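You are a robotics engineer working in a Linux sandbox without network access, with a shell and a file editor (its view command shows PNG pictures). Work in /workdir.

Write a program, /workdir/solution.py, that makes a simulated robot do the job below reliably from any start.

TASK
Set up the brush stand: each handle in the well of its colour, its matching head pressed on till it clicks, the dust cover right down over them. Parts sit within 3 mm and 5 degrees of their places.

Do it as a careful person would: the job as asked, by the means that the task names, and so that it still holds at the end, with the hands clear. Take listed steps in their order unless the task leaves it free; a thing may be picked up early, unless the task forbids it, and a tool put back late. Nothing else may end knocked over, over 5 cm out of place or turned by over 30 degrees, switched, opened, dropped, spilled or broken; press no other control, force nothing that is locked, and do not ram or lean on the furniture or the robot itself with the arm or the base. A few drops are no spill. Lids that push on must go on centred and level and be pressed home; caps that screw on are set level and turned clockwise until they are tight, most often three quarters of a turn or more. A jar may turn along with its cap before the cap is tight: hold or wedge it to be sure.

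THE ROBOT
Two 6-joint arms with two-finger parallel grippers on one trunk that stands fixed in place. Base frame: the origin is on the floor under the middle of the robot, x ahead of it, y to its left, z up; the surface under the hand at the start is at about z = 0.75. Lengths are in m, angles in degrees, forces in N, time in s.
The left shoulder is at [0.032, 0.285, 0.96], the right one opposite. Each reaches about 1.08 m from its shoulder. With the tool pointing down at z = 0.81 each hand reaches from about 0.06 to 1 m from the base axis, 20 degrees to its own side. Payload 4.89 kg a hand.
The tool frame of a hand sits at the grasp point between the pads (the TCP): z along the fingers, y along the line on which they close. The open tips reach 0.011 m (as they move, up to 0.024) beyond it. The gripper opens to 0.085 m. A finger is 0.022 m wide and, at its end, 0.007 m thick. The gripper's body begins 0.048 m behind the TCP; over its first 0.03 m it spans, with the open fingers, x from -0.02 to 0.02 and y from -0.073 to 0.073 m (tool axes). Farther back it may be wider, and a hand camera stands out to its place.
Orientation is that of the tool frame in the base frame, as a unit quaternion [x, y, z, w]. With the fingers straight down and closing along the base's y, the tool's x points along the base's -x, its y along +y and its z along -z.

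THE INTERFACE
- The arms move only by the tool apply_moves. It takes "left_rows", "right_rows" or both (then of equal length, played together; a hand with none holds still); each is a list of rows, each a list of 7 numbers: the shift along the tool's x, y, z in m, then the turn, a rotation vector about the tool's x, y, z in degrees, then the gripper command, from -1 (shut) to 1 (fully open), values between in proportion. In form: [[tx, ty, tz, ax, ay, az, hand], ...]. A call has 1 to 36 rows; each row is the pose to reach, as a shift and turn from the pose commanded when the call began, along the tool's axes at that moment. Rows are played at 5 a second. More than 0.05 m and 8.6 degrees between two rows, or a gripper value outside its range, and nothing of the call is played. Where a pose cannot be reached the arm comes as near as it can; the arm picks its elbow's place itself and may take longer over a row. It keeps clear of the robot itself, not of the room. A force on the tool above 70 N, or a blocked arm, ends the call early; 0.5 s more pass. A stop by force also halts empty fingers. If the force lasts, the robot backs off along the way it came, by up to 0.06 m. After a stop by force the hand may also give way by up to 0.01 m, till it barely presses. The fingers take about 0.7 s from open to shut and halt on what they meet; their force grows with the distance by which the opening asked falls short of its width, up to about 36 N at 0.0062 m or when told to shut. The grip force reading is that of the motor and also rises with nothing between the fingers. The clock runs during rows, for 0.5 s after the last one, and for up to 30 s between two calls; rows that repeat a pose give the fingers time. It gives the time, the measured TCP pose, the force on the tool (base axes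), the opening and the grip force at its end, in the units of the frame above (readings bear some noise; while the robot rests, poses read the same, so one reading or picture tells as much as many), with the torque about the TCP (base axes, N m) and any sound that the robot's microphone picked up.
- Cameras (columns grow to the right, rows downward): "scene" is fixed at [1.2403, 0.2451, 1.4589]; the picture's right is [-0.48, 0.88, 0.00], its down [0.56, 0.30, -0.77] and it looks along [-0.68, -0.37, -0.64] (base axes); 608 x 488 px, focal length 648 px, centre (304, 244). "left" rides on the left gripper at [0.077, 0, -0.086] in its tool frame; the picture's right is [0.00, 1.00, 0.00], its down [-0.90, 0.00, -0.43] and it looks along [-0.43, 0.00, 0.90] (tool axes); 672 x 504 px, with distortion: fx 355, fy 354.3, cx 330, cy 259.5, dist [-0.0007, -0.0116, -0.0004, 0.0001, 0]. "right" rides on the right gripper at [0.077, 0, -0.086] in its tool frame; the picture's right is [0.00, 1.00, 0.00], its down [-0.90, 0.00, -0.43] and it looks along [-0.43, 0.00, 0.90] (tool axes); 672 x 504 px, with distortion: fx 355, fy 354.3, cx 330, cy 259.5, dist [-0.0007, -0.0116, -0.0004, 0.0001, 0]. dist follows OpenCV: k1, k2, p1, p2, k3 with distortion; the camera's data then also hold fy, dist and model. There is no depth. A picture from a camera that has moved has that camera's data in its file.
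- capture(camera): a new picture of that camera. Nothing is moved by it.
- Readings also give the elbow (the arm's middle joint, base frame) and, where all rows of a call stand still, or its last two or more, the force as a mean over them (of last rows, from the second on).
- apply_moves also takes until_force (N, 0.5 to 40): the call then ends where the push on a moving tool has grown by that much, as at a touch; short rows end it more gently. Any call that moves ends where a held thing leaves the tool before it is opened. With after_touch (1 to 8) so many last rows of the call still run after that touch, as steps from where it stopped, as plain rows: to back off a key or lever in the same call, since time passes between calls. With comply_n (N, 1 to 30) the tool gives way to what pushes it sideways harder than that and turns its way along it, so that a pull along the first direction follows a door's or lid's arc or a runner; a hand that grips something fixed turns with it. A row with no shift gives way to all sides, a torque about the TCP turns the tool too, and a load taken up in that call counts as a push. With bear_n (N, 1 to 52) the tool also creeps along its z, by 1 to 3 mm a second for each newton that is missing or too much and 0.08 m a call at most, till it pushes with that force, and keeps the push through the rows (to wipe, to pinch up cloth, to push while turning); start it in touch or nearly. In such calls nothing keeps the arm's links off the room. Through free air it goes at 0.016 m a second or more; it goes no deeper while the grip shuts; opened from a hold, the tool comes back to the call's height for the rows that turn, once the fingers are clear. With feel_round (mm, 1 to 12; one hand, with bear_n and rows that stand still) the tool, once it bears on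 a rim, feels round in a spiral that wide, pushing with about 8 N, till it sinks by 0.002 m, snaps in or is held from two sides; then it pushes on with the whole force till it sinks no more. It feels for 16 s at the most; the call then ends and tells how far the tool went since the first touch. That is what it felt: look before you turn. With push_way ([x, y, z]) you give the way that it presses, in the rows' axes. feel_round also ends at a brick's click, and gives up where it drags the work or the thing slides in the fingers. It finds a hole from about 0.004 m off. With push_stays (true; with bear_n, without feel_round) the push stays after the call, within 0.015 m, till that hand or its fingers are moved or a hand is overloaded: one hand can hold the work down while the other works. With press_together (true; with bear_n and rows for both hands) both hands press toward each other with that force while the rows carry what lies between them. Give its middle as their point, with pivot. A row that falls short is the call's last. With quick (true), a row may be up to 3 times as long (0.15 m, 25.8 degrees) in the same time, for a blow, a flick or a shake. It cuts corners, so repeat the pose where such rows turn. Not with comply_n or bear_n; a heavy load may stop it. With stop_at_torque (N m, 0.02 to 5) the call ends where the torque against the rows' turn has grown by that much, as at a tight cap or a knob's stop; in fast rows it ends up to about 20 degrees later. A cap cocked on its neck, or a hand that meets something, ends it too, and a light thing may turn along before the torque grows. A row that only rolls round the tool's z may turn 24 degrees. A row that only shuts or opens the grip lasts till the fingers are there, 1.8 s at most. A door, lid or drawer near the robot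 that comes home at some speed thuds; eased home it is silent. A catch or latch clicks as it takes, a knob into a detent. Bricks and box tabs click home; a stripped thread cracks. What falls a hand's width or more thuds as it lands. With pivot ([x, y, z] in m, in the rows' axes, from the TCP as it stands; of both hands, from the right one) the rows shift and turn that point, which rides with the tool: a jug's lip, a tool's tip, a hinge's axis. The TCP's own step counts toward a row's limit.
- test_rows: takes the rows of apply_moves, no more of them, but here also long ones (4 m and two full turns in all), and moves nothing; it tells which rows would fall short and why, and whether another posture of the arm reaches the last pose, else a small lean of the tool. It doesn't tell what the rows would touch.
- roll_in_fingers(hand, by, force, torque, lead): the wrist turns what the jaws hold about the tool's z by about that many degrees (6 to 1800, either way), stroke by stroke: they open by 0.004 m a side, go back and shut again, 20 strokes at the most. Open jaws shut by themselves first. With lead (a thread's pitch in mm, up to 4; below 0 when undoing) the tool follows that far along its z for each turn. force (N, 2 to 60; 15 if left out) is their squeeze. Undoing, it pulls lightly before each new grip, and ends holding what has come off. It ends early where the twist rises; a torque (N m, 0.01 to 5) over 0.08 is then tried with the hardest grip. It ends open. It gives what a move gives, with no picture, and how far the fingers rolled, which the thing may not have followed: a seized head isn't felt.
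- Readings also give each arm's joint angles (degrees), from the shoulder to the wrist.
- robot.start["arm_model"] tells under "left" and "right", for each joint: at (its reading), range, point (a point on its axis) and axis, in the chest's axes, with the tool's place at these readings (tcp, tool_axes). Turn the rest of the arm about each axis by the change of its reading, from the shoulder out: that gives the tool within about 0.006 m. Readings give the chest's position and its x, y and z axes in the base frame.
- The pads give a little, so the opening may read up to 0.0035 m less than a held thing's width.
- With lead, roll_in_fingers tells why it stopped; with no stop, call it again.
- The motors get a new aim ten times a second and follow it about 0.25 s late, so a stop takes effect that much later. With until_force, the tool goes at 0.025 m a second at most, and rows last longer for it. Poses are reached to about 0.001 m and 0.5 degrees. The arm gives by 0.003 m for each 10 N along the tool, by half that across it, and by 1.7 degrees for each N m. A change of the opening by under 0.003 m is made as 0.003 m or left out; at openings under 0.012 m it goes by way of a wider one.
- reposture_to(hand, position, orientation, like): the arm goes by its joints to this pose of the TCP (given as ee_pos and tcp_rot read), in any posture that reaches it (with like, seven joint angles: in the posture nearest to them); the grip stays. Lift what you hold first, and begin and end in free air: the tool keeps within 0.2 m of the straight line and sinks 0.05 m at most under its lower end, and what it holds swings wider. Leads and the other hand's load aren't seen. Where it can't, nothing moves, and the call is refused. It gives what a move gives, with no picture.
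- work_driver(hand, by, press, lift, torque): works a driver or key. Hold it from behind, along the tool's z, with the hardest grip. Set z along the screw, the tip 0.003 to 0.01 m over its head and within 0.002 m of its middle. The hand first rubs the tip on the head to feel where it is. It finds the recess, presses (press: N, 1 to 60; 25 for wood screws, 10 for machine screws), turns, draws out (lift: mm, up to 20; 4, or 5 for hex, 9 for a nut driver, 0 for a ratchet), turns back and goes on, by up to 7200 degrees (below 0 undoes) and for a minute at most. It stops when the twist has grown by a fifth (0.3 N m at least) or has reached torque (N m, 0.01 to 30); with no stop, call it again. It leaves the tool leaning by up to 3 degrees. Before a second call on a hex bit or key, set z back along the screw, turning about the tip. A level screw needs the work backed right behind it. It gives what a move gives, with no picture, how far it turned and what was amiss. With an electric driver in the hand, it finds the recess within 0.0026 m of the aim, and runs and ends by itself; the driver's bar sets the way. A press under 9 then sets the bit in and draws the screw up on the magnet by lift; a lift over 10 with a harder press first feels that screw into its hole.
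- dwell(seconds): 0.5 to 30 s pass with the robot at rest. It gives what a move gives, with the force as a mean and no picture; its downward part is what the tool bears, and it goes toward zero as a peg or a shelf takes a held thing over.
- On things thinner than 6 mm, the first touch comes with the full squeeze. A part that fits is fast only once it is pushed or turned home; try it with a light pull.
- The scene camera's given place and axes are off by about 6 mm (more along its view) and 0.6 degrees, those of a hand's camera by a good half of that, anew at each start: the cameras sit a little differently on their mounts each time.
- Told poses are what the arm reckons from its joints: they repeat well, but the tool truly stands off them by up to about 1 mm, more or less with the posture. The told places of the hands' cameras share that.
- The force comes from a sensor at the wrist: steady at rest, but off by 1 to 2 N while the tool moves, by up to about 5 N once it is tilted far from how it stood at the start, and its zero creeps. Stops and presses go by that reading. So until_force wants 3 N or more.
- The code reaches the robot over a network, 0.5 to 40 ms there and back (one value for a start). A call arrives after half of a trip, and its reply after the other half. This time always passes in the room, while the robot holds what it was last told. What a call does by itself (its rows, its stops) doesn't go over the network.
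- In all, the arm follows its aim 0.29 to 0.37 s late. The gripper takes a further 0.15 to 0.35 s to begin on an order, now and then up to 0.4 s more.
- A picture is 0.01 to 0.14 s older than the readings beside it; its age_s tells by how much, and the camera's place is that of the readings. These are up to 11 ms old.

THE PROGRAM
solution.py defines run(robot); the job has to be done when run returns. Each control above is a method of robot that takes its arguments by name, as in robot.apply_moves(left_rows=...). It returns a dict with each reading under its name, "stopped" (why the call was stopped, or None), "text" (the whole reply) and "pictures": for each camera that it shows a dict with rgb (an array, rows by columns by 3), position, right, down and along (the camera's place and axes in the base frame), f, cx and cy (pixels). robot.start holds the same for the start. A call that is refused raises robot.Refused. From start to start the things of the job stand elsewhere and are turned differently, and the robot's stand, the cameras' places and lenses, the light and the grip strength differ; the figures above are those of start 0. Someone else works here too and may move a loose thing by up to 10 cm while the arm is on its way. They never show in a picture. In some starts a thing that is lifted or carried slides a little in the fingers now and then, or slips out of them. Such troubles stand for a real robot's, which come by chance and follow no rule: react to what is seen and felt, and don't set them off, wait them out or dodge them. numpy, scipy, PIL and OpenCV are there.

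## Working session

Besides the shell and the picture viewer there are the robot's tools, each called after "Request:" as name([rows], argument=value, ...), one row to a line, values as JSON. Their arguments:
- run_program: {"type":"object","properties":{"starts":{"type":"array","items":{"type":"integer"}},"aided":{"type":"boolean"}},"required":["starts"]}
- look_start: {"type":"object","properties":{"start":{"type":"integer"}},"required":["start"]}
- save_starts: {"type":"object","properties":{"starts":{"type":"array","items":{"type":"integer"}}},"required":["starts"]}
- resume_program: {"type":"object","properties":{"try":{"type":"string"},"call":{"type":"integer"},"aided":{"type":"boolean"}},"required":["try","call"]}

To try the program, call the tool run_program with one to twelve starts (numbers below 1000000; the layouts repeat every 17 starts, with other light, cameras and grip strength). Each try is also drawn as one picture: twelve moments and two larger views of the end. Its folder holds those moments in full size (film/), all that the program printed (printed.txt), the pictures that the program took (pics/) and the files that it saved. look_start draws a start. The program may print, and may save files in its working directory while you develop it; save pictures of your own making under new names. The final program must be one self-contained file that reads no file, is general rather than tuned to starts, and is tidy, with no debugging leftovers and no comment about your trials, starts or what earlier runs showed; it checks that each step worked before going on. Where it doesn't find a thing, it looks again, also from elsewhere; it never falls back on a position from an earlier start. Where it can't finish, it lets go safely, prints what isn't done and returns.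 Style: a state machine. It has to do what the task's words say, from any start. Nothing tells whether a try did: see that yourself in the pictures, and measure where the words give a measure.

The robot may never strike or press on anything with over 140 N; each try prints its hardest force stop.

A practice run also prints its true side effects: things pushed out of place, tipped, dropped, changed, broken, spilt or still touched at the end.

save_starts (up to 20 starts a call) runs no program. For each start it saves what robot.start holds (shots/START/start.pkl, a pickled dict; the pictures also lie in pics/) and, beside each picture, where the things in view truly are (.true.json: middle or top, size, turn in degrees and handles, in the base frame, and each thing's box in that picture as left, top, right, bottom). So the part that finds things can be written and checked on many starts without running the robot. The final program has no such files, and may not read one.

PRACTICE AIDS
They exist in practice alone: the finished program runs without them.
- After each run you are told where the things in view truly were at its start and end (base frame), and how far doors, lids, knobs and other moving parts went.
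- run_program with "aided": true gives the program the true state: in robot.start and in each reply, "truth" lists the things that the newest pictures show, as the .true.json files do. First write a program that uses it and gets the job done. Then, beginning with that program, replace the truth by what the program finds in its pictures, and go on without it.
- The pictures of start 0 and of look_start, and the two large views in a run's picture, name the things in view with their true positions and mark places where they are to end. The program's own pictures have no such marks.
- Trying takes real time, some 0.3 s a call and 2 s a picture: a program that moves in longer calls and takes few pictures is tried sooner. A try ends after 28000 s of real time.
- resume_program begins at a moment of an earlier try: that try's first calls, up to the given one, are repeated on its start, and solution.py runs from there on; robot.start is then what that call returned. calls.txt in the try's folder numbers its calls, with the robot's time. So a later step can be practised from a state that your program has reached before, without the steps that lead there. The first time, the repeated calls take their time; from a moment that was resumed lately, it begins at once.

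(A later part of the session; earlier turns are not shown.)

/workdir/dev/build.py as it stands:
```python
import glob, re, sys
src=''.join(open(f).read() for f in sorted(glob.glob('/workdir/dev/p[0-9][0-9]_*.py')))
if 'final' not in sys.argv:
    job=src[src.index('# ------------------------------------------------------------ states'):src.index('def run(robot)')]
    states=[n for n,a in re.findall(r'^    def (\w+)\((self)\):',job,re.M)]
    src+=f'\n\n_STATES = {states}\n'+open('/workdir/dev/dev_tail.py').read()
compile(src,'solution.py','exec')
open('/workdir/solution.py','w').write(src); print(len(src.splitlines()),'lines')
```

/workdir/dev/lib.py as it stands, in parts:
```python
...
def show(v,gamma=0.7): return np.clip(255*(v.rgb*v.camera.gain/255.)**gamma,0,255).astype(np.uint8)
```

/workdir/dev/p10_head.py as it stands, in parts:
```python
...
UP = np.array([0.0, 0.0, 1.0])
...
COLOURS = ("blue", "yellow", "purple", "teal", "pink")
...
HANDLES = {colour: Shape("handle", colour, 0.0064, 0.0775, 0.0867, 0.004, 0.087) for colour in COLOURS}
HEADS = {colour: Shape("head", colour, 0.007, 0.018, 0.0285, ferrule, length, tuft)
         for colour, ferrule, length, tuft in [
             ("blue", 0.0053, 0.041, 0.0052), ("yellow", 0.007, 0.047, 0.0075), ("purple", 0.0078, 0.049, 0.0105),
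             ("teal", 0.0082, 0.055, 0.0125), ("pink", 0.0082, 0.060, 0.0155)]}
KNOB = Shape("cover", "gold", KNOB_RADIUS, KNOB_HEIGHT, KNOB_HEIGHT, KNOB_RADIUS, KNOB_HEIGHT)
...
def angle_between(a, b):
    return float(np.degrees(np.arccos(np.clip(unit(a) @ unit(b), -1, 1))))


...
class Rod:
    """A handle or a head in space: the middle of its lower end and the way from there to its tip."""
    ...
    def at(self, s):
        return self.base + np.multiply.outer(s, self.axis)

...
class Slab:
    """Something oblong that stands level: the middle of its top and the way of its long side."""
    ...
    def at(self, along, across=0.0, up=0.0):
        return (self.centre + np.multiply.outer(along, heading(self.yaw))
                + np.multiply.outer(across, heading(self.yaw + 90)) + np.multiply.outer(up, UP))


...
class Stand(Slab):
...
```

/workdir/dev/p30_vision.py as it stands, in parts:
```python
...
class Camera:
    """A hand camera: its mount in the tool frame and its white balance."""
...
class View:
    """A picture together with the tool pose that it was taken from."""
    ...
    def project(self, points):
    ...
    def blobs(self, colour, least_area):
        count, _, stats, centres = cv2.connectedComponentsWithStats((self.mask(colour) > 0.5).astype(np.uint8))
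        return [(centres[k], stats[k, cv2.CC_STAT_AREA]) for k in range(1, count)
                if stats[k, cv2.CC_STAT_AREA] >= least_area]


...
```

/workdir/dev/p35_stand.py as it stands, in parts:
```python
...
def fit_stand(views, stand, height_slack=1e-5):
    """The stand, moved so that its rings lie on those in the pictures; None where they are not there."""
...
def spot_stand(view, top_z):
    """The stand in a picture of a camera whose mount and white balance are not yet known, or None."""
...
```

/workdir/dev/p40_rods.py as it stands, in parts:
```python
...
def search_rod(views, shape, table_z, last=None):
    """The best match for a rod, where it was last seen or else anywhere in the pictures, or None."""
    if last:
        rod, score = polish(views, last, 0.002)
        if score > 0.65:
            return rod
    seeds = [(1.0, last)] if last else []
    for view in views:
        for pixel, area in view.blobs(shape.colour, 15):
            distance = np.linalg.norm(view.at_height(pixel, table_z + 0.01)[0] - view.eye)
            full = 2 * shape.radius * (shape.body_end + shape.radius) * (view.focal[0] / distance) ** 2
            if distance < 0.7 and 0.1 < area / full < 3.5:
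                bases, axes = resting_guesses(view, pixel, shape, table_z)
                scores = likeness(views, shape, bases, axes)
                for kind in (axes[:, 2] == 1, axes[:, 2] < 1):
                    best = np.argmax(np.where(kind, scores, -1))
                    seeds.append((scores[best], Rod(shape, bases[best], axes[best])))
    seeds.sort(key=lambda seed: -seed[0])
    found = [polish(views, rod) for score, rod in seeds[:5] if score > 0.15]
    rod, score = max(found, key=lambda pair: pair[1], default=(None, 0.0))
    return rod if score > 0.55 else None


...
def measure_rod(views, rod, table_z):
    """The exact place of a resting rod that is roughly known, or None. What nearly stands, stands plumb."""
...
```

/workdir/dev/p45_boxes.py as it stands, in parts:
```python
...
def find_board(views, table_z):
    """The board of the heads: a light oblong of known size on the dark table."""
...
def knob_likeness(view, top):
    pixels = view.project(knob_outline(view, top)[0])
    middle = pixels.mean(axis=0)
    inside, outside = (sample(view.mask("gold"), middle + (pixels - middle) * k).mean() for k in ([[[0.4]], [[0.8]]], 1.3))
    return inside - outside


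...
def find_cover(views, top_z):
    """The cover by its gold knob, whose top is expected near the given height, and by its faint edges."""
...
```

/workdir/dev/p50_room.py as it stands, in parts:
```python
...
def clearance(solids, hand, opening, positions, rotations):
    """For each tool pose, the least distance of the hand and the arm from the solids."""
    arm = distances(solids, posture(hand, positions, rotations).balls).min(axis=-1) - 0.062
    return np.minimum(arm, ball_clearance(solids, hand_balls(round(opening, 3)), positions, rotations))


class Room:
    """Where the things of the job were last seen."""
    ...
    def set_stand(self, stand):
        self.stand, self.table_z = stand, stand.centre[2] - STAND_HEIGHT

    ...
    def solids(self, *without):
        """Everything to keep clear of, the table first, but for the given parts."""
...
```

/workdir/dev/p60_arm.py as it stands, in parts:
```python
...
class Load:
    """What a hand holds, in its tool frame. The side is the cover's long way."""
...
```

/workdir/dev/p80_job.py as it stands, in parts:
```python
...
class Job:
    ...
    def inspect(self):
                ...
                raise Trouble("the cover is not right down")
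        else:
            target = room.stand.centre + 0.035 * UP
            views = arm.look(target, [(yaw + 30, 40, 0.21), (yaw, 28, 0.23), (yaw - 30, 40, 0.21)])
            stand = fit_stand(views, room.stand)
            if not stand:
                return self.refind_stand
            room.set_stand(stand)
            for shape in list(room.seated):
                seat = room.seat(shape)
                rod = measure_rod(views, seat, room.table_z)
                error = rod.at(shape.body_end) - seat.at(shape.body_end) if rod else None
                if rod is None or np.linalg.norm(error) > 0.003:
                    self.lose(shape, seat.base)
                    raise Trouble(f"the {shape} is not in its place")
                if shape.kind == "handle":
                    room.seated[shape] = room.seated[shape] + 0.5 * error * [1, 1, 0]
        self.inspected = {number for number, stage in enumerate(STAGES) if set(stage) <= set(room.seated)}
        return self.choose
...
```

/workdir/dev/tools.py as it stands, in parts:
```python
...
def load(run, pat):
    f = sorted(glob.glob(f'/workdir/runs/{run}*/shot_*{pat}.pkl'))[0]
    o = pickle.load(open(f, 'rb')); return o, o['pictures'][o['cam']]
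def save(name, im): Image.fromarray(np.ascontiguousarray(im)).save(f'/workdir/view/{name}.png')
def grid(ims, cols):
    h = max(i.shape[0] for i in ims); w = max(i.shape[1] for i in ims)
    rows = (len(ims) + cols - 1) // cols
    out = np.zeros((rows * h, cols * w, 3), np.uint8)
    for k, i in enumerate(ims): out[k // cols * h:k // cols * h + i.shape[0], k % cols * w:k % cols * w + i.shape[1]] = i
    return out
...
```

Request:
run_program(starts=[0], aided=true)

```text
start 0: the program ran to its end; ended at 499 s after 278 calls; force stops 0; side effects: none; picture: runs/009_start0/film.png
truly, at the start (base frame, m): brush stand middle [0.846, -0.128, 0.771], turned -91.0 degrees; brush handle middle [0.733, 0.1, 0.801], turned 98.0 degrees; brush handle middle [0.715, 0.224, 0.801], turned 98.0 degrees; brush handle middle [0.739, 0.058, 0.801], turned 98.0 degrees; brush handle middle [0.727, 0.141, 0.801], turned 98.0 degrees; brush handle middle [0.721, 0.183, 0.801], turned 98.0 degrees; dust cover middle [0.816, 0.154, 0.843], turned 98.0 degrees; powder brush head middle [0.717, -0.306, 0.788], turned 102.0 degrees; blusher brush head middle [0.743, -0.43, 0.785], turned 102.0 degrees; contour brush head middle [0.726, -0.348, 0.782], turned 102.0 degrees; blending brush head middle [0.708, -0.265, 0.781], turned 102.0 degrees; shader brush head middle [0.734, -0.389, 0.778], turned 102.0 degrees; brush head board middle [0.726, -0.348, 0.758], turned -78.0 degrees; handle board middle [0.777, 0.148, 0.765], turned -82.0 degrees; brush pot middle [0.965, -0.275, 0.798], turned -90.0 degrees
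truly, at the end (base frame, m): brush stand middle [0.846, -0.128, 0.771], turned -91.0 degrees; brush handle middle [0.849, -0.052, 0.805], turned 95.0 degrees; brush handle middle [0.847, -0.09, 0.805], turned 91.0 degrees; brush handle middle [0.846, -0.128, 0.805], turned 64.0 degrees; brush handle middle [0.846, -0.166, 0.805], turned 90.0 degrees; brush handle middle [0.844, -0.204, 0.805], turned 88.0 degrees; dust cover middle [0.816, 0.154, 0.843], turned 98.0 degrees; powder brush head middle [0.849, -0.052, 0.87], turned 86.0 degrees; blusher brush head middle [0.847, -0.09, 0.867], turned 102.0 degrees; contour brush head middle [0.846, -0.128, 0.865], turned 79.0 degrees; blending brush head middle [0.846, -0.166, 0.863], turned 122.0 degrees; shader brush head middle [0.845, -0.204, 0.861], turned 92.0 degrees; brush head board middle [0.725, -0.348, 0.758], turned -78.0 degrees
truly, parts that move: pencil drawer slides from 0 (shut) to 190 (open) mm: 68 at the start, 68 to 68 on the way, 68 at the end; top desk drawer slides from 0 (shut) to 343 (open) mm: 0 at the start, 0 to 0 on the way, 0 at the end
Setback: the teal handle is not in its place
Setback: no way to take the teal handle
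Setback: no way to take the teal handle
Setback: no way to take the teal handle
Setback: no way to take the teal handle
Setback: no way to take the teal handle
Setback: no way to take the teal handle
Setback: no way to take the teal handle
Setback: no way to take the teal handle
Setback: no way to take the teal handle
Setback: no way to take the teal handle
Not in place: teal handle, dust cover
```

```bash
cd /workdir && cut -c1-150 runs/009_start0/log.txt | sed -n '10,135p'; tail -1 runs/009_start0/log.txt
```

```text
    saw yellow head err [  3.1 -19.3  -3.4] tilt 0/0
[37] t=64 locate blue handle r
    saw blue handle err [-0.2  0.1  1.2] tilt 0/0
[41] t=73 take blue handle r
    saw blue handle err [-0.2 -0.   1.3] tilt 0/0
    [46] TRUE in hand: tool [0.  0.3 0.4] world [ 0.2  0.4 -0.3] tilt 0 (thought 0)
[47] t=82 carry blue handle r
    stand change [-0.5 -0.1 -0.2] 0.39 err [-0.  -0.2  0. ] -0.1
[49] t=88 put_in blue handle r
    [51] touch 5.0: stop off seat [ 0.3  0.4 28.2] F [-1.6  0.1 -0.4] w 12.8
    [54] touch 5.0: stop off seat [-0.7 -0.   0.8] F [-0.2  0.6  0.7] w 12.8
[56] t=103 locate yellow handle r
    saw yellow handle err [-0.1  0.3  1.4] tilt 0/0
[60] t=110 take yellow handle r
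    saw yellow handle err [-0.1  0.4  1.4] tilt 0/0
    [65] TRUE in hand: tool [0.1 0.3 0.4] world [ 0.1  0.3 -0.4] tilt 0 (thought 0)
[66] t=119 carry yellow handle r
[68] t=124 put_in yellow handle r
    [70] touch 5.0: stop off seat [ 0.3 -0.   0.6] F [-0.9  1.   0.9] w 12.8
[72] t=134 locate purple handle r
    saw purple handle err [-0.4  0.1  1.5] tilt 0/0
[76] t=140 take purple handle r
    saw purple handle err [-0.5  0.2  1.4] tilt 0/0
    [81] TRUE in hand: tool [-0.  -0.4  0.6] world [ 0.5 -0.2 -0.4] tilt 0 (thought 0)
[82] t=150 carry purple handle r
[84] t=153 put_in purple handle r
    [86] touch 5.0: stop off seat [0.2 0.1 0.7] F [-0.5  0.7  0.8] w 12.8
[88] t=163 locate teal handle r
    saw teal handle err [-0.1  0.6  1.3] tilt 0/0
[92] t=171 take teal handle r
    saw teal handle err [-0.1  0.6  1.5] tilt 0/0
    [97] TRUE in hand: tool [0.2 0.1 0.4] world [ 0.1  0.1 -0.5] tilt 0 (thought 0)
[98] t=179 carry teal handle r
[100] t=186 put_in teal handle r
    [102] touch 5.0: stop off seat [ 0.2 -0.1  0.5] F [-1.1  0.8  0.7] w 12.8
[104] t=196 locate pink handle r
    saw pink handle err [-0.3 -0.2  1.2] tilt 0/0
[108] t=203 take pink handle r
    saw pink handle err [-0.3 -0.3  1.3] tilt 0/0
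    [113] TRUE in hand: tool [0.5 0.3 1.2] world [ 0.3  0.3 -1.3] tilt 0 (thought 0)
[114] t=212 carry pink handle r
[116] t=215 put_in pink handle r
    [118] touch 5.0: stop off seat [-0.1  0.4  0.4] F [-0.9  0.5  0.8] w 12.8
[120] t=225 inspect pink handle r
[126] t=233 locate blue head r
    saw blue head err [-0.2  0.5  1.1] tilt 0/0
[130] t=241 take blue head r
    saw blue head err [-0.1  0.6  0.9] tilt 0/0
    [135] TRUE in hand: tool [-0.2 -0.   0.1] world [0.2 0.  0.1] tilt 1 (thought 0)
[136] t=251 carry blue head r
[138] t=255 put_in blue head r
    [140] touch 6.0: stop off seat [ 0.3 -0.1  6.9] F [-1.1  1.2  1.5] w 14.0
    [141] stopped in row 22 (right hand): the force on the tool changed by as much as was asked; the commanded pose now lies on the row's line, as far
    [141] touch 22.0: stop off seat [ 1.2 -0.1  0.1] F [-1.1  1.3  3.1] w 14.0
[143] t=269 locate teal head r
    saw teal head err [-0.6  0.6  1. ] tilt 0/0
[147] t=274 take teal head r
    saw teal head err [-0.6  0.5  0.9] tilt 0/0
    [152] TRUE in hand: tool [-0.4  0.2  0.4] world [0.6 0.2 0.1] tilt 1 (thought 0)
[153] t=284 carry teal head r
[155] t=290 put_in teal head r
    [157] touch 6.0: stop off seat [ 0.9 -0.3  6.4] F [-1.1  1.3  1.9] w 16.0
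    [158] stopped in row 27 (right hand): the force on the tool changed by as much as was asked; the commanded pose now lies on the row's line, as far
    [158] touch 22.0: stop off seat [ 0.9 -0.6 -4. ] F [-1.4  0.9  3.5] w 14.8
    [158] TRUE in hand: tool [-3.7 -0.1 -0.8] world [ 1.4 -0.1  3.5] tilt 1 (thought 1)
    [159] TRUE MOVED blusher brush head: by [-2.  1.  0.] to [0.847, -0.09, 0.867] yaw 101.0->102.0 tilt 1->0 tcp [0.83, -0.09, 0.86]
[160] t=304 locate purple head r
    saw purple head err [-0.6  0.6  0.9] tilt 0/0
[164] t=311 take purple head r
    saw purple head err [-0.7  0.7  0.8] tilt 0/0
    [169] TRUE in hand: tool [-0.1  0.5 -0.2] world [-0.4  0.4  0.2] tilt 0 (thought 0)
[170] t=323 carry purple head r
[172] t=327 put_in purple head r
    [174] touch 6.0: stop off seat [-0.3 -0.   6.9] F [-0.7  1.   1.2] w 16.0
    [175] stopped in row 26 (right hand): the force on the tool changed by as much as was asked; the commanded pose now lies on the row's line, as far
    [175] touch 22.0: stop off seat [ 0.6  0.2 -4.1] F [-0.4  0.8  3.4] w 14.8
    [175] TRUE in hand: tool [-2.7 -0.1 -2.5] world [-0.4 -0.3  3.7] tilt 0 (thought 1)
[177] t=342 locate yellow head r
    saw yellow head err [-0.2 -0.2  0.6] tilt 0/0
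[181] t=347 take yellow head r
    saw yellow head err [-0.2 -0.2  0.8] tilt 0/0
    [186] TRUE in hand: tool [-0.3 -0.  -0. ] world [ 0.1 -0.1  0.2] tilt 0 (thought 0)
[187] t=355 carry yellow head r
[189] t=359 put_in yellow head r
    [191] touch 6.0: stop off seat [0.2 0.4 6.6] F [-1.   1.1  1.7] w 14.4
    [192] stopped in row 22 (right hand): the force on the tool changed by as much as was asked; the commanded pose now lies on the row's line, as far
    [192] touch 22.0: stop off seat [0.9 0.1 0.1] F [-1.9  1.3  3.2] w 14.4
[194] t=372 locate pink head r
    saw pink head err [-0.5 -0.1  0.5] tilt 0/0
[198] t=379 take pink head r
    saw pink head err [-0.5 -0.1  0.5] tilt 0/0
    [203] TRUE in hand: tool [0.1 0.3 0.7] world [ 0.5  0.3 -0.5] tilt 0 (thought 0)
[204] t=389 carry pink head r
[206] t=394 put_in pink head r
    [208] touch 6.0: stop off seat [0.5 0.3 6.9] F [-1.3  1.4  1.5] w 16.4
    [209] stopped in row 26 (right hand): the force on the tool changed by as much as was asked; the commanded pose now lies on the row's line, as far
    [209] touch 22.0: stop off seat [ 0.4  0.6 -3.9] F [-1.3  0.7  3.5] w 14.8
    [209] TRUE in hand: tool [-3.9  0.6 -1.2] world [1.3 0.2 4. ] tilt 0 (thought 1)
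[211] t=408 inspect pink head r
    [217] !! Trouble: the teal handle is not in its place
[217] t=415 recover  r
[217] t=415 survey  r
    saw teal handle err [-0.6  0.1 18.9] tilt 2/0
    [223] !! Trouble: no way to take the teal handle
[223] t=424 recover teal handle r
[223] t=424 survey teal handle r
    saw teal handle err [-1.  -0.1 19. ] tilt 2/0
    [229] !! Trouble: no way to take the teal handle
[229] t=432 recover teal handle r
[229] t=432 survey teal handle r
    saw teal handle err [-0.4  0.1 18.3] tilt 0/0
    [235] !! Trouble: no way to take the teal handle
[235] t=440 recover teal handle r
[235] t=440 survey teal handle r
    saw teal handle err [-0.5 -0.  18.8] tilt 2/0
    [241] !! Trouble: no way to take the teal handle
[241] t=447 recover teal handle r
[241] t=447 survey teal handle r
    saw teal handle err [-1.   0.2 18.4] tilt 0/0
    [247] !! Trouble: no way to take the teal handle
[247] t=455 recover teal handle r
[247] t=455 survey teal handle r
    saw teal handle err [-1.1  0.1 18.6] tilt 0/0
    [253] !! Trouble: no way to take the teal handle
[253] t=463 recover teal handle r
[253] t=463 survey teal handle r
end calls 278 pics 103 t=499 real 489 cpu 28
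```

```bash
cd /workdir/dev && ls ../runs/009_start0/pics | head -12 && cat >> lib.py <<'E'
from PIL import Image
def SH(k): return KNOB if k[0]=='cover' else (HANDLES if k[0]=='handle' else HEADS)[k[1]]
class Rec:
    """recorded views of a run: r[n] is the View taken at call n; .info its record"""
    def __init__(s,run):
        s.dir=glob.glob(f'/workdir/runs/{run}*')[0]; s.rec=pickle.load(open(s.dir+'/rec.pkl','rb')); s.cams={}
        for h,d in s.rec['cameras'].items():
            c=Camera.__new__(Camera); vars(c).update(d); s.cams[h]=c
        s.files=[f for f in sorted(glob.glob(s.dir+'/pics/*.png')) if not f.split('/')[-1].startswith('000')]
        s.info={v['n']:v for v in s.rec['views']}; s.index={v['n']:k for k,v in enumerate(s.rec['views'])}; s.calls={c['n']:c for c in s.rec['calls']}
    def __getitem__(s,n):
        i=s.info[n]; f=s.files[s.index[n]]; assert i['hand'] in f
        v=View(dict(rgb=np.array(Image.open(f).convert('RGB')),f=i['focal'][0],fy=i['focal'][1],cx=i['centre'][0],cy=i['centre'][1],dist=i['dist']),s.cams[i['hand']],i['position'],i['rotation'],i['opening'])
        v.info=i; v.n=n; return v
    def of(s,state,kind=None): return [n for n,i in s.info.items() if i['state']==state and (kind is None or (i['part'] and i['part'][0]==kind))]
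    def between(s,a,b): return [s[n] for n in s.info if a<=n<=b]
def room_at(v):
    i=v.info; r=Room()
    if i['stand']: r.set_stand(Stand(*i['stand']))
    r.rods={SH(k):Rod(SH(k),*x) for k,x in i['rods'].items()}; r.seated={SH(k):np.zeros(3) for k in i['seated']}
    r.cups={HANDLES[c]:x for c,x in i['cups'].items()}
    r.board=i['board'] and Slab(*i['board']); r.cover=i['cover'] and Slab(*i['cover']); return r
def load_at(v):
    b,a,s,w=v.info['load']; return Load(Rod(SH(v.info['part']),b,a),s,w)
def label(im,t):
    im=np.ascontiguousarray(im); cv2.putText(im,str(t),(4,16),0,0.55,(255,255,0),1); return im
def mark(im,v,pts,col=(0,255,0)):
    im=np.ascontiguousarray(im)
    for p in v.project(np.array(pts)).reshape(-1,2): cv2.circle(im,(int(round(p[0])),int(round(p[1]))),1,col,-1)
    return im
def half(im,k=.5): return cv2.resize(im,None,fx=k,fy=k,interpolation=cv2.INTER_AREA)
E
python3 - <<'E'
from lib import *
r=Rec('009'); V=r.between(211,217); room=room_at(V[0])
print(len(r.files),len(r.info))
st=fit_stand(V,room.stand); print(st.centre-room.stand.centre)
for sh in room.seated:
    seat=room.seat(sh); rod=measure_rod(V,seat,room.table_z)
    print(sh, rod and (rod.at(sh.body_end)-seat.at(sh.body_end))*1000, rod and angle_between(rod.axis,UP))
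save('a',grid([show(V[0]),show(V[1]),show(r[206]),show(r[203])],2))
E
```

```text
000_left.json
000_left.png
000_right.json
000_right.png
000_scene.json
000_scene.png
003_right.json
003_right.png
006_right.json
006_right.png
008_right.json
008_right.png
103 103
[ 0.  0. -0.]
blue handle [ 0.12  0.23 -2.08] 1.5926940848252804e-05
yellow handle [0.53 0.59 2.06] 4.597711793052988e-06
purple handle [ 0.03  0.76 -1.86] 1.0697753125226707e-05
teal handle [0.26 0.36 8.66] 1.3526318390362917e-05
pink handle [ 0.62  0.97 -0.03] 6.722620413208828e-06
blue head [0.25 0.22 0.52] 1.1922300139301147e-05
teal head [0.33 0.31 0.34] 4.517745487845102e-06
purple head [0.2  0.78 0.44] 2.0878213633885978e-05
yellow head [0.64 0.53 0.06] 2.014978157553571e-05
pink head [0.67 0.87 0.42] 3.465942462776385e-05
```

View /workdir/view/a.png

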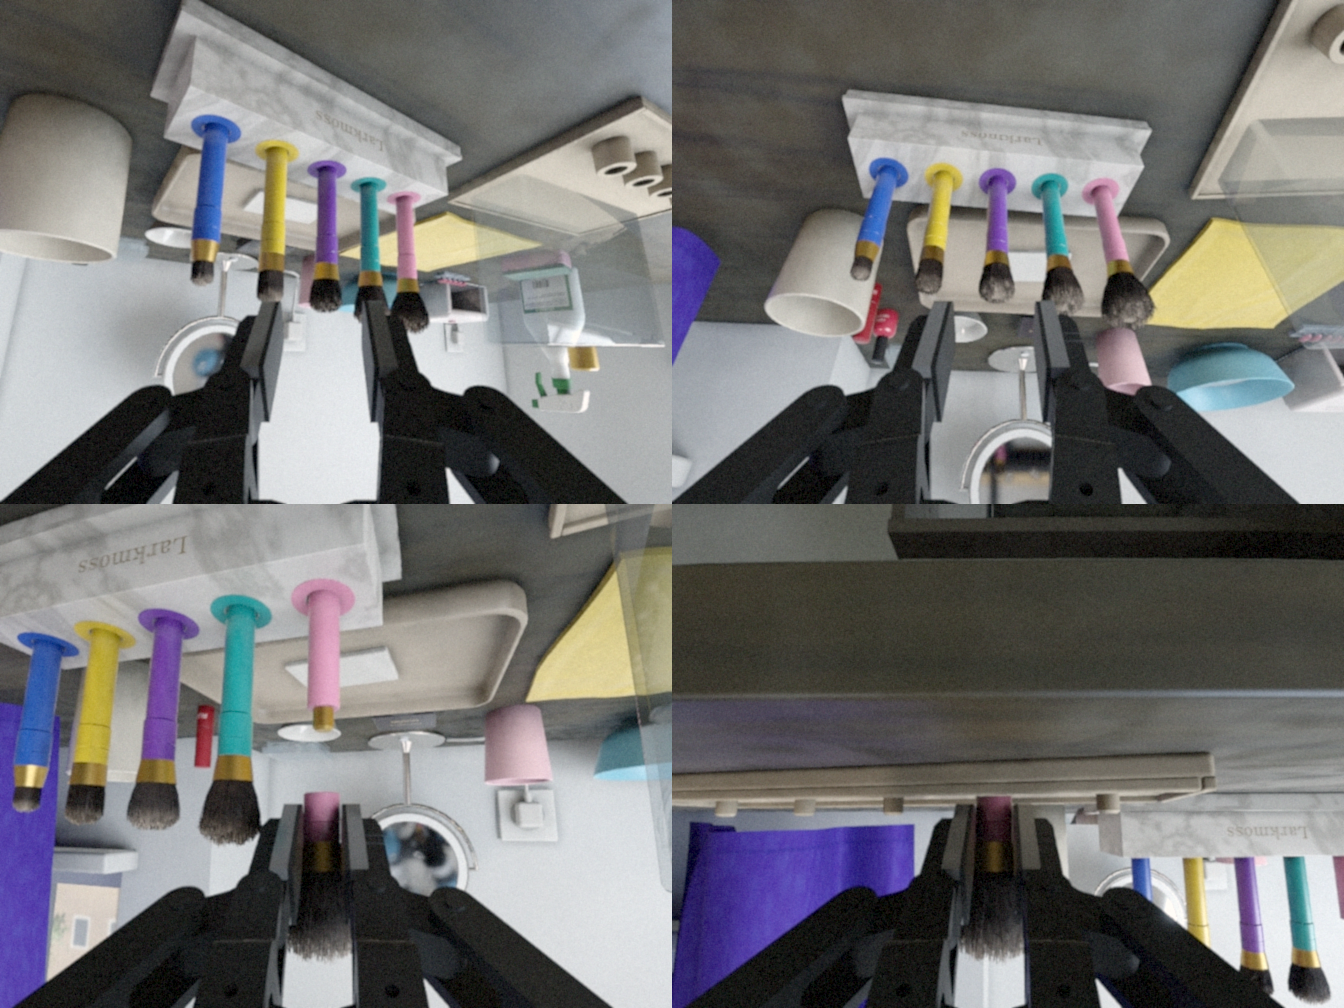

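```bash
cd /workdir/dev && cat > ed.py <<'E'
def sub(f,a,b):
    f='/workdir/dev/'+f; s=open(f).read(); assert s.count(a)==1,(f,a[:60],s.count(a)); open(f,'w').write(s.replace(a,b))
def between(f,a,b,new):
    f='/workdir/dev/'+f; s=open(f).read(); i=s.index(a); j=s.index(b,i+1) if b else len(s); open(f,'w').write(s[:i]+new+s[j:])
E
python3 - <<'E'
from ed import *
sub('p80_job.py','''            for shape in list(room.seated):
                seat = room.seat(shape)
''','''            for shape in [HEADS[c] if HEADS[c] in room.seated else HANDLES[c] for c in COLOURS]:
                seat = room.seat(shape)
''')
sub('p40_rods.py','distance < 0.7','distance < 0.45')
E
python3 build.py
```

```text
1897 lines
```

Request:
run_program(starts=[0,1,2,3], aided=true)

```text
start 0: the program ran to its end; ended at 452 s after 235 calls; force stops 0; side effects: none; picture: runs/010_start0/film.png
truly, at the start (base frame, m): brush stand middle [0.846, -0.128, 0.771], turned -91.0 degrees; brush handle middle [0.733, 0.1, 0.801], turned 98.0 degrees; brush handle middle [0.715, 0.224, 0.801], turned 98.0 degrees; brush handle middle [0.739, 0.058, 0.801], turned 98.0 degrees; brush handle middle [0.727, 0.141, 0.801], turned 98.0 degrees; brush handle middle [0.721, 0.183, 0.801], turned 98.0 degrees; dust cover middle [0.816, 0.154, 0.843], turned 98.0 degrees; powder brush head middle [0.717, -0.306, 0.788], turned 102.0 degrees; blusher brush head middle [0.743, -0.43, 0.785], turned 102.0 degrees; contour brush head middle [0.726, -0.348, 0.782], turned 102.0 degrees; blending brush head middle [0.708, -0.265, 0.781], turned 102.0 degrees; shader brush head middle [0.734, -0.389, 0.778], turned 102.0 degrees; brush head board middle [0.726, -0.348,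 0.758], turned -78.0 degrees; handle board middle [0.777, 0.148, 0.765], turned -82.0 degrees; brush pot middle [0.965, -0.275, 0.798], turned -90.0 degrees
truly, at the end (base frame, m): brush stand middle [0.846, -0.128, 0.771], turned -91.0 degrees; brush handle middle [0.848, -0.052, 0.805], turned 89.0 degrees; brush handle middle [0.848, -0.09, 0.805], turned 90.0 degrees; brush handle middle [0.847, -0.128, 0.805], turned 70.0 degrees; brush handle middle [0.846, -0.166, 0.805], turned 89.0 degrees; brush handle middle [0.844, -0.204, 0.805], turned 88.0 degrees; dust cover middle [0.846, -0.128, 0.847], turned 89.0 degrees; powder brush head middle [0.849, -0.052, 0.87], turned 86.0 degrees; blusher brush head middle [0.848, -0.09, 0.867], turned 102.0 degrees; contour brush head middle [0.847, -0.128, 0.864], turned 70.0 degrees; blending brush head middle [0.846, -0.166, 0.863], turned 131.0 degrees; shader brush head middle [0.844, -0.204, 0.86], turned 92.0 degrees; brush head board middle [0.725, -0.348, 0.758], turned -78.0 degrees
truly, parts that move: pencil drawer slides from 0 (shut) to 190 (open) mm: 68 at the start, 68 to 68 on the way, 68 at the end; top desk drawer slides from 0 (shut) to 343 (open) mm: 0 at the start, 0 to 0 on the way, 0 at the end
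The brush stand is set up.

start 1: the program ran to its end; ended at 552 s after 289 calls; force stops 0; side effects: none; picture: runs/010_start1/film.png
truly, at the start (base frame, m): brush stand middle [0.895, -0.106, 0.771], turned 98.0 degrees; brush handle middle [0.776, 0.181, 0.801], turned 89.0 degrees; brush handle middle [0.779, 0.307, 0.801], turned 89.0 degrees; brush handle middle [0.775, 0.139, 0.801], turned 89.0 degrees; brush handle middle [0.777, 0.223, 0.801], turned 89.0 degrees; brush handle middle [0.778, 0.265, 0.801], turned 89.0 degrees; dust cover middle [0.867, 0.221, 0.843], turned 89.0 degrees; powder brush head middle [0.793, -0.223, 0.788], turned 90.0 degrees; blusher brush head middle [0.793, -0.349, 0.785], turned 90.0 degrees; contour brush head middle [0.793, -0.265, 0.782], turned 90.0 degrees; blending brush head middle [0.709, -0.191, 0.757], turned -11.0 degrees; shader brush head middle [0.753, -0.289, 0.757], turned -165.0 degrees; brush head board middle [0.793, -0.265, 0.758], turned -90.0 degrees; handle board middle [0.827, 0.222, 0.765], turned -91.0 degrees; brush pot middle [1.015, -0.175, 0.798], turned -90.0 degrees
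truly, at the end (base frame, m): brush stand middle [0.895, -0.106, 0.771], turned 98.0 degrees; brush handle middle [0.905, -0.181, 0.805], turned 107.0 degrees; brush handle middle [0.9, -0.144, 0.805], turned 58.0 degrees; brush handle middle [0.895, -0.106, 0.805], turned 99.0 degrees; brush handle middle [0.89, -0.068, 0.805], turned 103.0 degrees; brush handle middle [0.885, -0.03, 0.805], turned 95.0 degrees; dust cover middle [0.894, -0.106, 0.847], turned 98.0 degrees; powder brush head middle [0.905, -0.181, 0.87], turned 115.0 degrees; blusher brush head middle [0.9, -0.144, 0.867], turned 109.0 degrees; contour brush head middle [0.895, -0.106, 0.864], turned 79.0 degrees; blending brush head middle [0.89, -0.068, 0.863], turned -170.0 degrees; shader brush head middle [0.885, -0.03, 0.86], turned -145.0 degrees
truly, parts that move: pencil drawer slides from 0 (shut) to 190 (open) mm: 68 at the start, 68 to 68 on the way, 68 at the end; top desk drawer slides from 0 (shut) to 343 (open) mm: 0 at the start, 0 to 0 on the way, 0 at the end
Setback: no way to take the yellow head
Setback: no way to take the yellow head
The brush stand is set up.

start 2: the program ran to its end; ended at 588 s after 307 calls; force stops 0; side effects: none; picture: runs/010_start2/film.png
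truly, at the start (base frame, m): brush stand middle [0.898, -0.156, 0.771], turned -94.0 degrees; brush handle middle [0.745, 0.118, 0.801], turned 88.0 degrees; brush handle middle [0.75, 0.244, 0.801], turned 88.0 degrees; brush handle middle [0.744, 0.076, 0.801], turned 88.0 degrees; brush handle middle [0.747, 0.16, 0.801], turned 88.0 degrees; brush handle middle [0.748, 0.202, 0.801], turned 88.0 degrees; dust cover middle [0.837, 0.157, 0.843], turned 88.0 degrees; powder brush head middle [0.769, -0.333, 0.788], turned 92.0 degrees; blusher brush head middle [0.795, -0.503, 0.766], turned -124.0 degrees; contour brush head middle [0.77, -0.375, 0.782], turned 92.0 degrees; blending brush head middle [0.807, -0.245, 0.757], turned 93.0 degrees; shader brush head middle [0.782, -0.41, 0.765], turned -13.0 degrees; brush head board middle [0.77, -0.375, 0.758], turned -88.0 degrees; handle board middle [0.797, 0.158, 0.765], turned -92.0 degrees
truly, at the end (base frame, m): brush stand middle [0.898, -0.156, 0.771], turned -94.0 degrees; brush handle middle [0.903, -0.08, 0.805], turned 76.0 degrees; brush handle middle [0.901, -0.118, 0.805], turned 69.0 degrees; brush handle middle [0.898, -0.156, 0.805], turned 61.0 degrees; brush handle middle [0.895, -0.193, 0.805], turned 82.0 degrees; brush handle middle [0.893, -0.231, 0.805], turned 66.0 degrees; dust cover middle [0.837, 0.157, 0.843], turned 88.0 degrees; powder brush head middle [0.903, -0.08, 0.87], turned 70.0 degrees; blusher brush head middle [0.901, -0.118, 0.867], turned 146.0 degrees; contour brush head middle [0.898, -0.156, 0.864], turned 53.0 degrees; blending brush head middle [0.807, -0.245, 0.757], turned 93.0 degrees; shader brush head middle [0.893, -0.231, 0.86], turned 149.0 degrees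; brush head board middle [0.768, -0.38, 0.758], turned -87.0 degrees
truly, parts that move: pencil drawer slides from 0 (shut) to 190 (open) mm: 68 at the start, 68 to 68 on the way, 68 at the end; top desk drawer slides from 0 (shut) to 343 (open) mm: 0 at the start, 0 to 0 on the way, 0 at the end
Setback: the right arm has no free way
Setback: the fingers met something on their way to the yellow head
Setback: the fingers met something on their way to the yellow head
Setback: the fingers met something on their way to the yellow head
Setback: the fingers met something on their way to the yellow head
Setback: the fingers met something on their way to the yellow head
Setback: the fingers met something on their way to the yellow head
Setback: the fingers met something on their way to the yellow head
Setback: the fingers met something on their way to the yellow head
Setback: the fingers met something on their way to the yellow head
Setback: the fingers met something on their way to the yellow head
Not in place: yellow head, dust cover

start 3: the program ran to its end; ended at 103 s after 62 calls; force stops 0; side effects: none; picture: runs/010_start3/film.png
truly, at the start (base frame, m): brush stand middle [0.892, -0.142, 0.771], turned 98.0 degrees; brush handle middle [0.74, 0.181, 0.801], turned 86.0 degrees; brush handle middle [0.748, 0.307, 0.801], turned 86.0 degrees; brush handle middle [0.737, 0.139, 0.801], turned 86.0 degrees; brush handle middle [0.743, 0.223, 0.801], turned 86.0 degrees; brush handle middle [0.746, 0.265, 0.801], turned 86.0 degrees; dust cover middle [0.833, 0.217, 0.843], turned 86.0 degrees; powder brush head middle [0.769, -0.231, 0.788], turned 101.0 degrees; blusher brush head middle [0.793, -0.355, 0.785], turned 101.0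 degrees; contour brush head middle [0.777, -0.272, 0.782], turned 101.0 degrees; blending brush head middle [0.761, -0.19, 0.781], turned 101.0 degrees; shader brush head middle [0.84, -0.337, 0.757], turned 129.0 degrees; brush head board middle [0.777, -0.272, 0.758], turned -79.0 degrees; pencil drawer middle [0.75, -0.559, 0.691], slid to 0.068 (shut 0.0, open 0.19); eyebrow pencil cap middle [0.855, -0.573, 0.755], turned 54.0 degrees; handle board middle [0.793, 0.22, 0.765], turned -94.0 degrees
truly, at the end (base frame, m): brush stand middle [0.892, -0.142, 0.771], turned 98.0 degrees; brush handle middle [0.74, 0.181, 0.801], turned 86.0 degrees; brush handle middle [0.748, 0.307, 0.801], turned 86.0 degrees; brush handle middle [0.737, 0.139, 0.801], turned 86.0 degrees; brush handle middle [0.743, 0.223, 0.801], turned 86.0 degrees; brush handle middle [0.746, 0.265, 0.801], turned 86.0 degrees; dust cover middle [0.833, 0.217, 0.843], turned 86.0 degrees; powder brush head middle [0.769, -0.231, 0.788], turned 101.0 degrees; blusher brush head middle [0.793, -0.355, 0.785], turned 101.0 degrees; contour brush head middle [0.777, -0.272, 0.782], turned 101.0 degrees; blending brush head middle [0.761, -0.19, 0.781], turned 101.0 degrees; shader brush head middle [0.84, -0.337, 0.757], turned 129.0 degrees
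truly, parts that move: pencil drawer slides from 0 (shut) to 190 (open) mm: 68 at the start, 68 to 68 on the way, 68 at the end
Setback: the right arm has no free way
Setback: the right arm has no free way
Setback: the right arm has no free way
Setback: the right arm has no free way
Setback: the right arm has no free way
Setback: the right arm has no free way
Setback: the right arm has no free way
Setback: the right arm has no free way
Setback: the right arm has no free way
Setback: the right arm has no free way
Not in place: blue handle, yellow handle, purple handle, teal handle, pink handle, blue head, yellow head, purple head, teal head, pink head, dust cover
```

```bash
cd /workdir && cat > dev/brief.py <<'E'
import sys,glob,re
def nums(s): return [float(x) for x in re.findall(r'-?\d+\.?\d*',s)]
for d in sorted(glob.glob(f'/workdir/runs/{sys.argv[1]}*/')):
    try: L=open(d+'log.txt').read().splitlines()
    except OSError: print(d,'no log'); continue
    print('==',d.split('/')[-2],L[-1]); ctx=None; out=[]; touches=0
    for l in L[:-1]:
        if l.startswith('['): ctx=l; touches=0; continue
        keep='!!' in l or 'NOT' in l or 'cpu' in l or not l.startswith('    ') or 'thud' in l or 'NOTE' in l
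        if 'TRUE MOVED' in l: keep=max(map(abs,nums(l.split('by')[1].split(']')[0])))>3.5
        if 'TRUE in hand' in l: keep=max(map(abs,nums(l.split('tool')[1].split(']')[0])))>2 and 'put_in' not in ctx
        if ' saw ' in l and 'err' in l: keep=max(map(abs,nums(l.split('err')[1].split(']')[0])))>(2.5 if 'survey' not in ctx and 'overview' not in ctx else 12)
        if 'stand change' in l and 'calibrate' not in ctx: keep=max(map(abs,nums(l.split('change')[1].split(']')[0])))>1.5
        if 'touch' in l:
            touches+='touch 2' not in l and 'touch 3' not in l and 'touch 10' not in l; keep=touches>1 and 'touch 2' not in l or 'lay_down' in ctx
        if keep:
            if ctx and (not out or ctx not in out): out.append(ctx)
            out.append(l[2:170])
    n=int(sys.argv[2]) if len(sys.argv)>2 else 14
    print('\n'.join(out[:n]+([f'... {len(out)-n} more'] if len(out)>n else [])))
E
python3 dev/brief.py 010 22; grep -A9 "locate dust" runs/010_start0/log.txt | cut -c1-130;  grep -A8 "put_in dust" runs/010_start[01]/log.txt | cut -c26-150
```

```text
== 010_start0 end calls 235 pics 80 t=452 real 494 cpu 22

== 010_start1 end calls 289 pics 100 t=552 real 609 cpu 25
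[0] t=0 overview  r
  saw dust cover err [ 11.3  11.9 -14.7] tilt 0/0 yaw 89.1/89.0
[26] t=43 survey  l
  saw yellow head err [ 67.5 415.5  20.3] tilt 111/89 az -131
[171] t=321 put_in pink head r
  [176] touch 6.0: stop off seat [-1.6 -0.8  8.9] F [ 0.8  0.6 -0.4] w 15.6
  [179] touch 6.0: stop off seat [1.8 0.7 6. ] F [0.6 0.2 0.7] w 15.6
[194] t=366 lay_down blue head r
  [196] touch 4.0: stop off seat [-83.2 -35.2 -81.4] F [0.5 0.2 1.4] w 41.2
[214] t=406 put_in blue head r
  [219] !! Trouble: no way to take the yellow head
[219] t=421 survey yellow head r
  saw yellow head err [274.8 122.2   8.8] tilt 66/89 az 131
  [225] !! Trouble: no way to take the yellow head
[225] t=428 survey yellow head r
  saw dust cover err [-13.  -16.3  -0.6] tilt 0/0 yaw 116.9/89.0
== 010_start2 end calls 307 pics 112 t=588 real 607 cpu 27
[0] t=0 overview  r
  [7] !! Trouble: the right arm has no free way
[213] t=428 take yellow head r
  [216] !! Trouble: the fingers met something on their way to the yellow head
[223] t=445 take yellow head r
  [226] !! Trouble: the fingers met something on their way to the yellow head
[233] t=462 take yellow head r
  [236] !! Trouble: the fingers met something on their way to the yellow head
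[243] t=478 take yellow head r
  [246] !! Trouble: the fingers met something on their way to the yellow head
[253] t=495 take yellow head r
  [256] !! Trouble: the fingers met something on their way to the yellow head
[263] t=512 take yellow head r
  [266] !! Trouble: the fingers met something on their way to the yellow head
[273] t=528 take yellow head r
  [276] !! Trouble: the fingers met something on their way to the yellow head
[283] t=545 take yellow head r
  [286] !! Trouble: the fingers met something on their way to the yellow head
[293] t=562 take yellow head r
  [296] !! Trouble: the fingers met something on their way to the yellow head
[303] t=578 take yellow head r
  [306] !! Trouble: the fingers met something on their way to the yellow head
... 2 more
== 010_start3 end calls 62 pics 30 t=103 real 99 cpu 16
[0] t=0 overview  r
  [7] !! Trouble: the right arm has no free way
[7] t=12 overview  r
  [13] !! Trouble: the right arm has no free way
[13] t=22 overview  r
  [19] !! Trouble: the right arm has no free way
[19] t=32 overview  r
  [25] !! Trouble: the right arm has no free way
[25] t=42 overview  r
  [31] !! Trouble: the right arm has no free way
[31] t=52 overview  r
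  [37] !! Trouble: the right arm has no free way
[37] t=62 overview  r
  [43] !! Trouble: the right arm has no free way
[43] t=72 overview  r
  [49] !! Trouble: the right arm has no free way
[49] t=81 overview  r
  [55] !! Trouble: the right arm has no free way
[55] t=91 overview  r
  [61] !! Trouble: the right arm has no free way
[214] t=411 locate dust cover r
    saw dust cover err [-0.  -0.5 -0.8] tilt 0/0 yaw 98.1/98.0
[218] t=418 take dust cover r
    saw dust cover err [-0.1 -0.5 -0.4] tilt 0/0 yaw 98.1/98.0
    [223] TRUE in hand: tool [-0.4  0.5 -0.3] world [0.1 0.5 0.4] tilt 0 (thought 0) yaw -0.1
[224] t=426 carry dust cover r
[226] t=431 put_in dust cover r
    [228] touch 4.0: stop off seat [ 0.2 -0.2 -0.3] F [-1.3  1.8 -1.9] w 23.6
[230] t=442 inspect dust cover r
[234] t=448 finish  r
226] t=431 put_in dust cover r
   [228] touch 4.0: stop off seat [ 0.2 -0.2 -0.3] F [-1.3  1.8 -1.9] w 23.6
230] t=442 inspect dust cover r
234] t=448 finish  r
nd calls 235 pics 80 t=452 real 494 cpu 22

280] t=532 put_in dust cover r
   [282] touch 4.0: stop off seat [-0.3  0.4 -0. ] F [0.1 0.5 0.2] w 24.0
284] t=543 inspect dust cover r
288] t=548 finish  r
nd calls 289 pics 100 t=552 real 609 cpu 25
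```

```bash
cd /workdir/dev && python3 - <<'E'
from lib import *
r=Rec('010_start3'); V=r.between(0,7)
print(V[-1].info['stand'], V[-1].camera.gain)
for v in V:
    print(v.n, v.position, spot_stand(v,.792))
    g=[(p.round(),a) for p,a in v.blobs('gold',60)]; print(g)
    top=np.array([.833,.217,.928]); print(v.project(top), knob_likeness(v,top), find_cover([v],.928))
r2=Rec('010_start2'); v=r2[r2.of('take')[-1]]
print(v.info['rods'][('head','yellow')], v.position, r2.calls[v.n+1]['o']['right_ee_pos'], r2.calls[v.n+1]['o']['right_force'], r2.calls[v.n+1]['kw']['right_rows'][-1], v.rotation.round(2))
save('a',grid([half(show(x),.66) for x in V[:3]]+[half(show(x),.66) for x in r2.between(v.n-5,v.n)],3))
E
```

```text
None [1. 1. 1.]
3 [ 0.6  -0.1   1.12] None
[(array([595., 352.]), np.int32(157))]
[608.32 357.18] 0.21130763 Slab(centre=array([0.84, 0.22, 0.92]), yaw=87.31135530537526)
5 [0.6  0.15 1.12] None
[(array([ 52., 244.]), np.int32(60))]
[388.44 356.53] 0.0 None
7 [ 0.6  -0.3   1.12] None
[]
[770.03 349.86] 0.0 None
(array([ 0.78, -0.25,  0.76]), array([ 1.  , -0.  ,  0.03])) [ 0.81 -0.25  0.82] [0.7956, -0.2452, 0.7793] [0.8, 0.8, 1.3] [0.0001212791071324208, -3.559574443565385e-05, 0.04506846127374887, 0.0, 0.0, 0.0, -0.48235294117647065] [[-0.97  0.01 -0.25]
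 [ 0.01  1.   -0.  ]
 [ 0.25 -0.   -0.97]]
```

View /workdir/view/a.png

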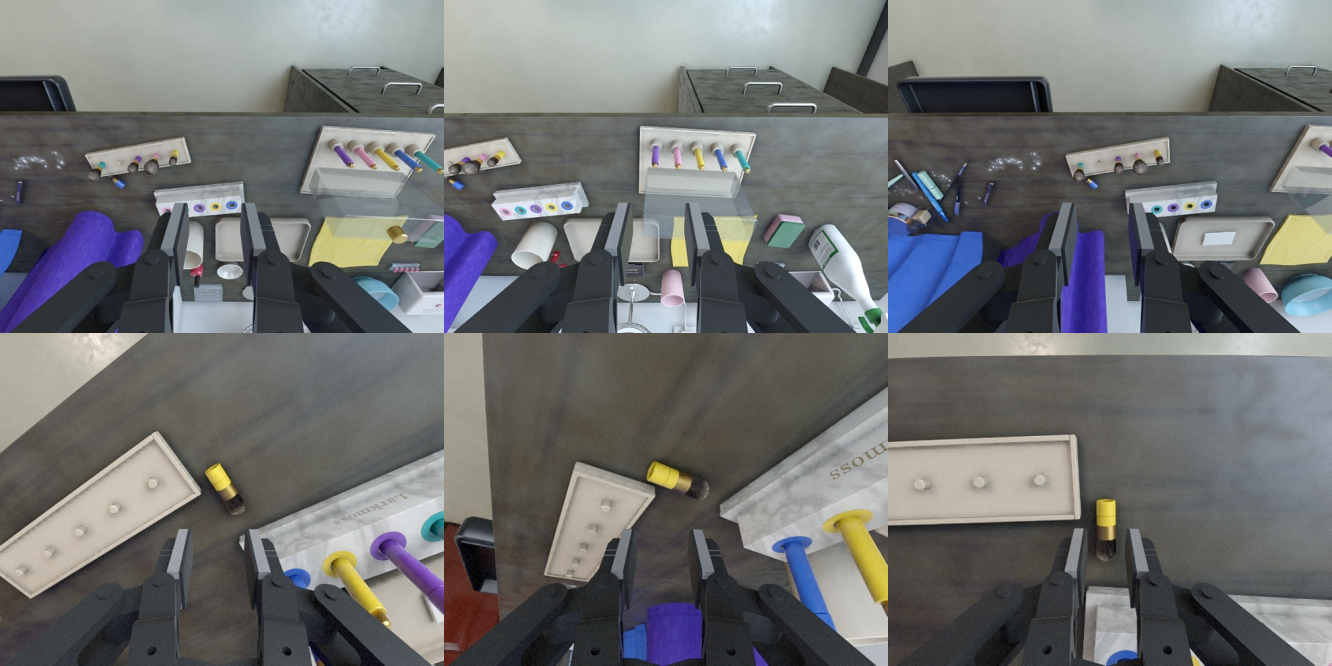

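```bash
cd /workdir/dev && python3 - <<'E'
from lib import *
r=Rec('010_start2')
for n in r.of('take')[-10::3]:
    v=r[n]; room=room_at(v); o=r.calls[v.n+1]['o']; P=np.array(o['right_ee_pos']); R=Rot.from_quat(o['right_tcp_rot']).as_matrix()
    print(n,room.board, v.info['truth']['brush head board']['centre'], P, o['text'][:200] if n==r.of('take')[-10] else '')
    S=room.solids(HEADS['yellow']); c=[clearance([s],'right',.022,P[None],R[None])[0] for s in S]
    for k in np.argsort(c)[:3]: print('   ',round(c[k]*1000,1),S[k].centre.round(3).tolist(),S[k].half.round(3).tolist())
V=r.between(v.n-7,v.n-1); print(find_board(V,room.table_z))
for n in r.info:
    if r.info[n]['board'] is not None: print(n,r.info[n]['state'],r.info[n]['board']); break
E
```

```text
215 Slab(centre=array([ 0.77, -0.38,  0.76]), yaw=np.float64(91.47864307225538)) [0.77, -0.375, 0.758] [ 0.8  -0.25  0.78] time_s: 434.6
left_ee_pos: [0.5004, 0.4597, 1.0803]
left_tcp_rot: [0.002, 0.999, 0.001, 0.045]
left_force: [0.2, 0.3, -0.5]
left_moment: [-0.07, 0.03, -0.02]
left_gripper_width: 0.0299
left_finger_for
    1.2 [0.768, -0.376, 0.754] [0.11, 0.03, 0.004]
    1.4 [0.766, -0.268, 0.76] [0.002, 0.03, 0.002]
    1.4 [0.796, -0.375, 0.76] [0.11, 0.002, 0.002]
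245 Slab(centre=array([ 0.77, -0.38,  0.76]), yaw=np.float64(91.69910409609048)) [0.77, -0.375, 0.758] [ 0.8  -0.25  0.78] 
    1.2 [0.769, -0.376, 0.754] [0.11, 0.03, 0.004]
    1.4 [0.766, -0.268, 0.76] [0.002, 0.03, 0.002]
    1.4 [0.797, -0.375, 0.76] [0.11, 0.002, 0.002]
275 Slab(centre=array([ 0.77, -0.38,  0.76]), yaw=np.float64(91.70710231307062)) [0.77, -0.375, 0.758] [ 0.8  -0.25  0.78] 
    1.0 [0.769, -0.376, 0.754] [0.11, 0.03, 0.004]
    1.2 [0.797, -0.375, 0.76] [0.11, 0.002, 0.002]
    1.2 [0.766, -0.268, 0.76] [0.002, 0.03, 0.002]
305 Slab(centre=array([ 0.77, -0.38,  0.76]), yaw=np.float64(91.71432176017461)) [0.77, -0.375, 0.758] [ 0.8  -0.25  0.78] 
    0.8 [0.769, -0.375, 0.754] [0.11, 0.03, 0.004]
    1.1 [0.766, -0.267, 0.76] [0.002, 0.03, 0.002]
    1.1 [0.797, -0.375, 0.76] [0.11, 0.002, 0.002]
Slab(centre=array([ 0.77, -0.38,  0.76]), yaw=np.float64(91.57626266675497))
49 locate (array([ 0.77, -0.38,  0.76]), np.float64(91.23750123352339))
```

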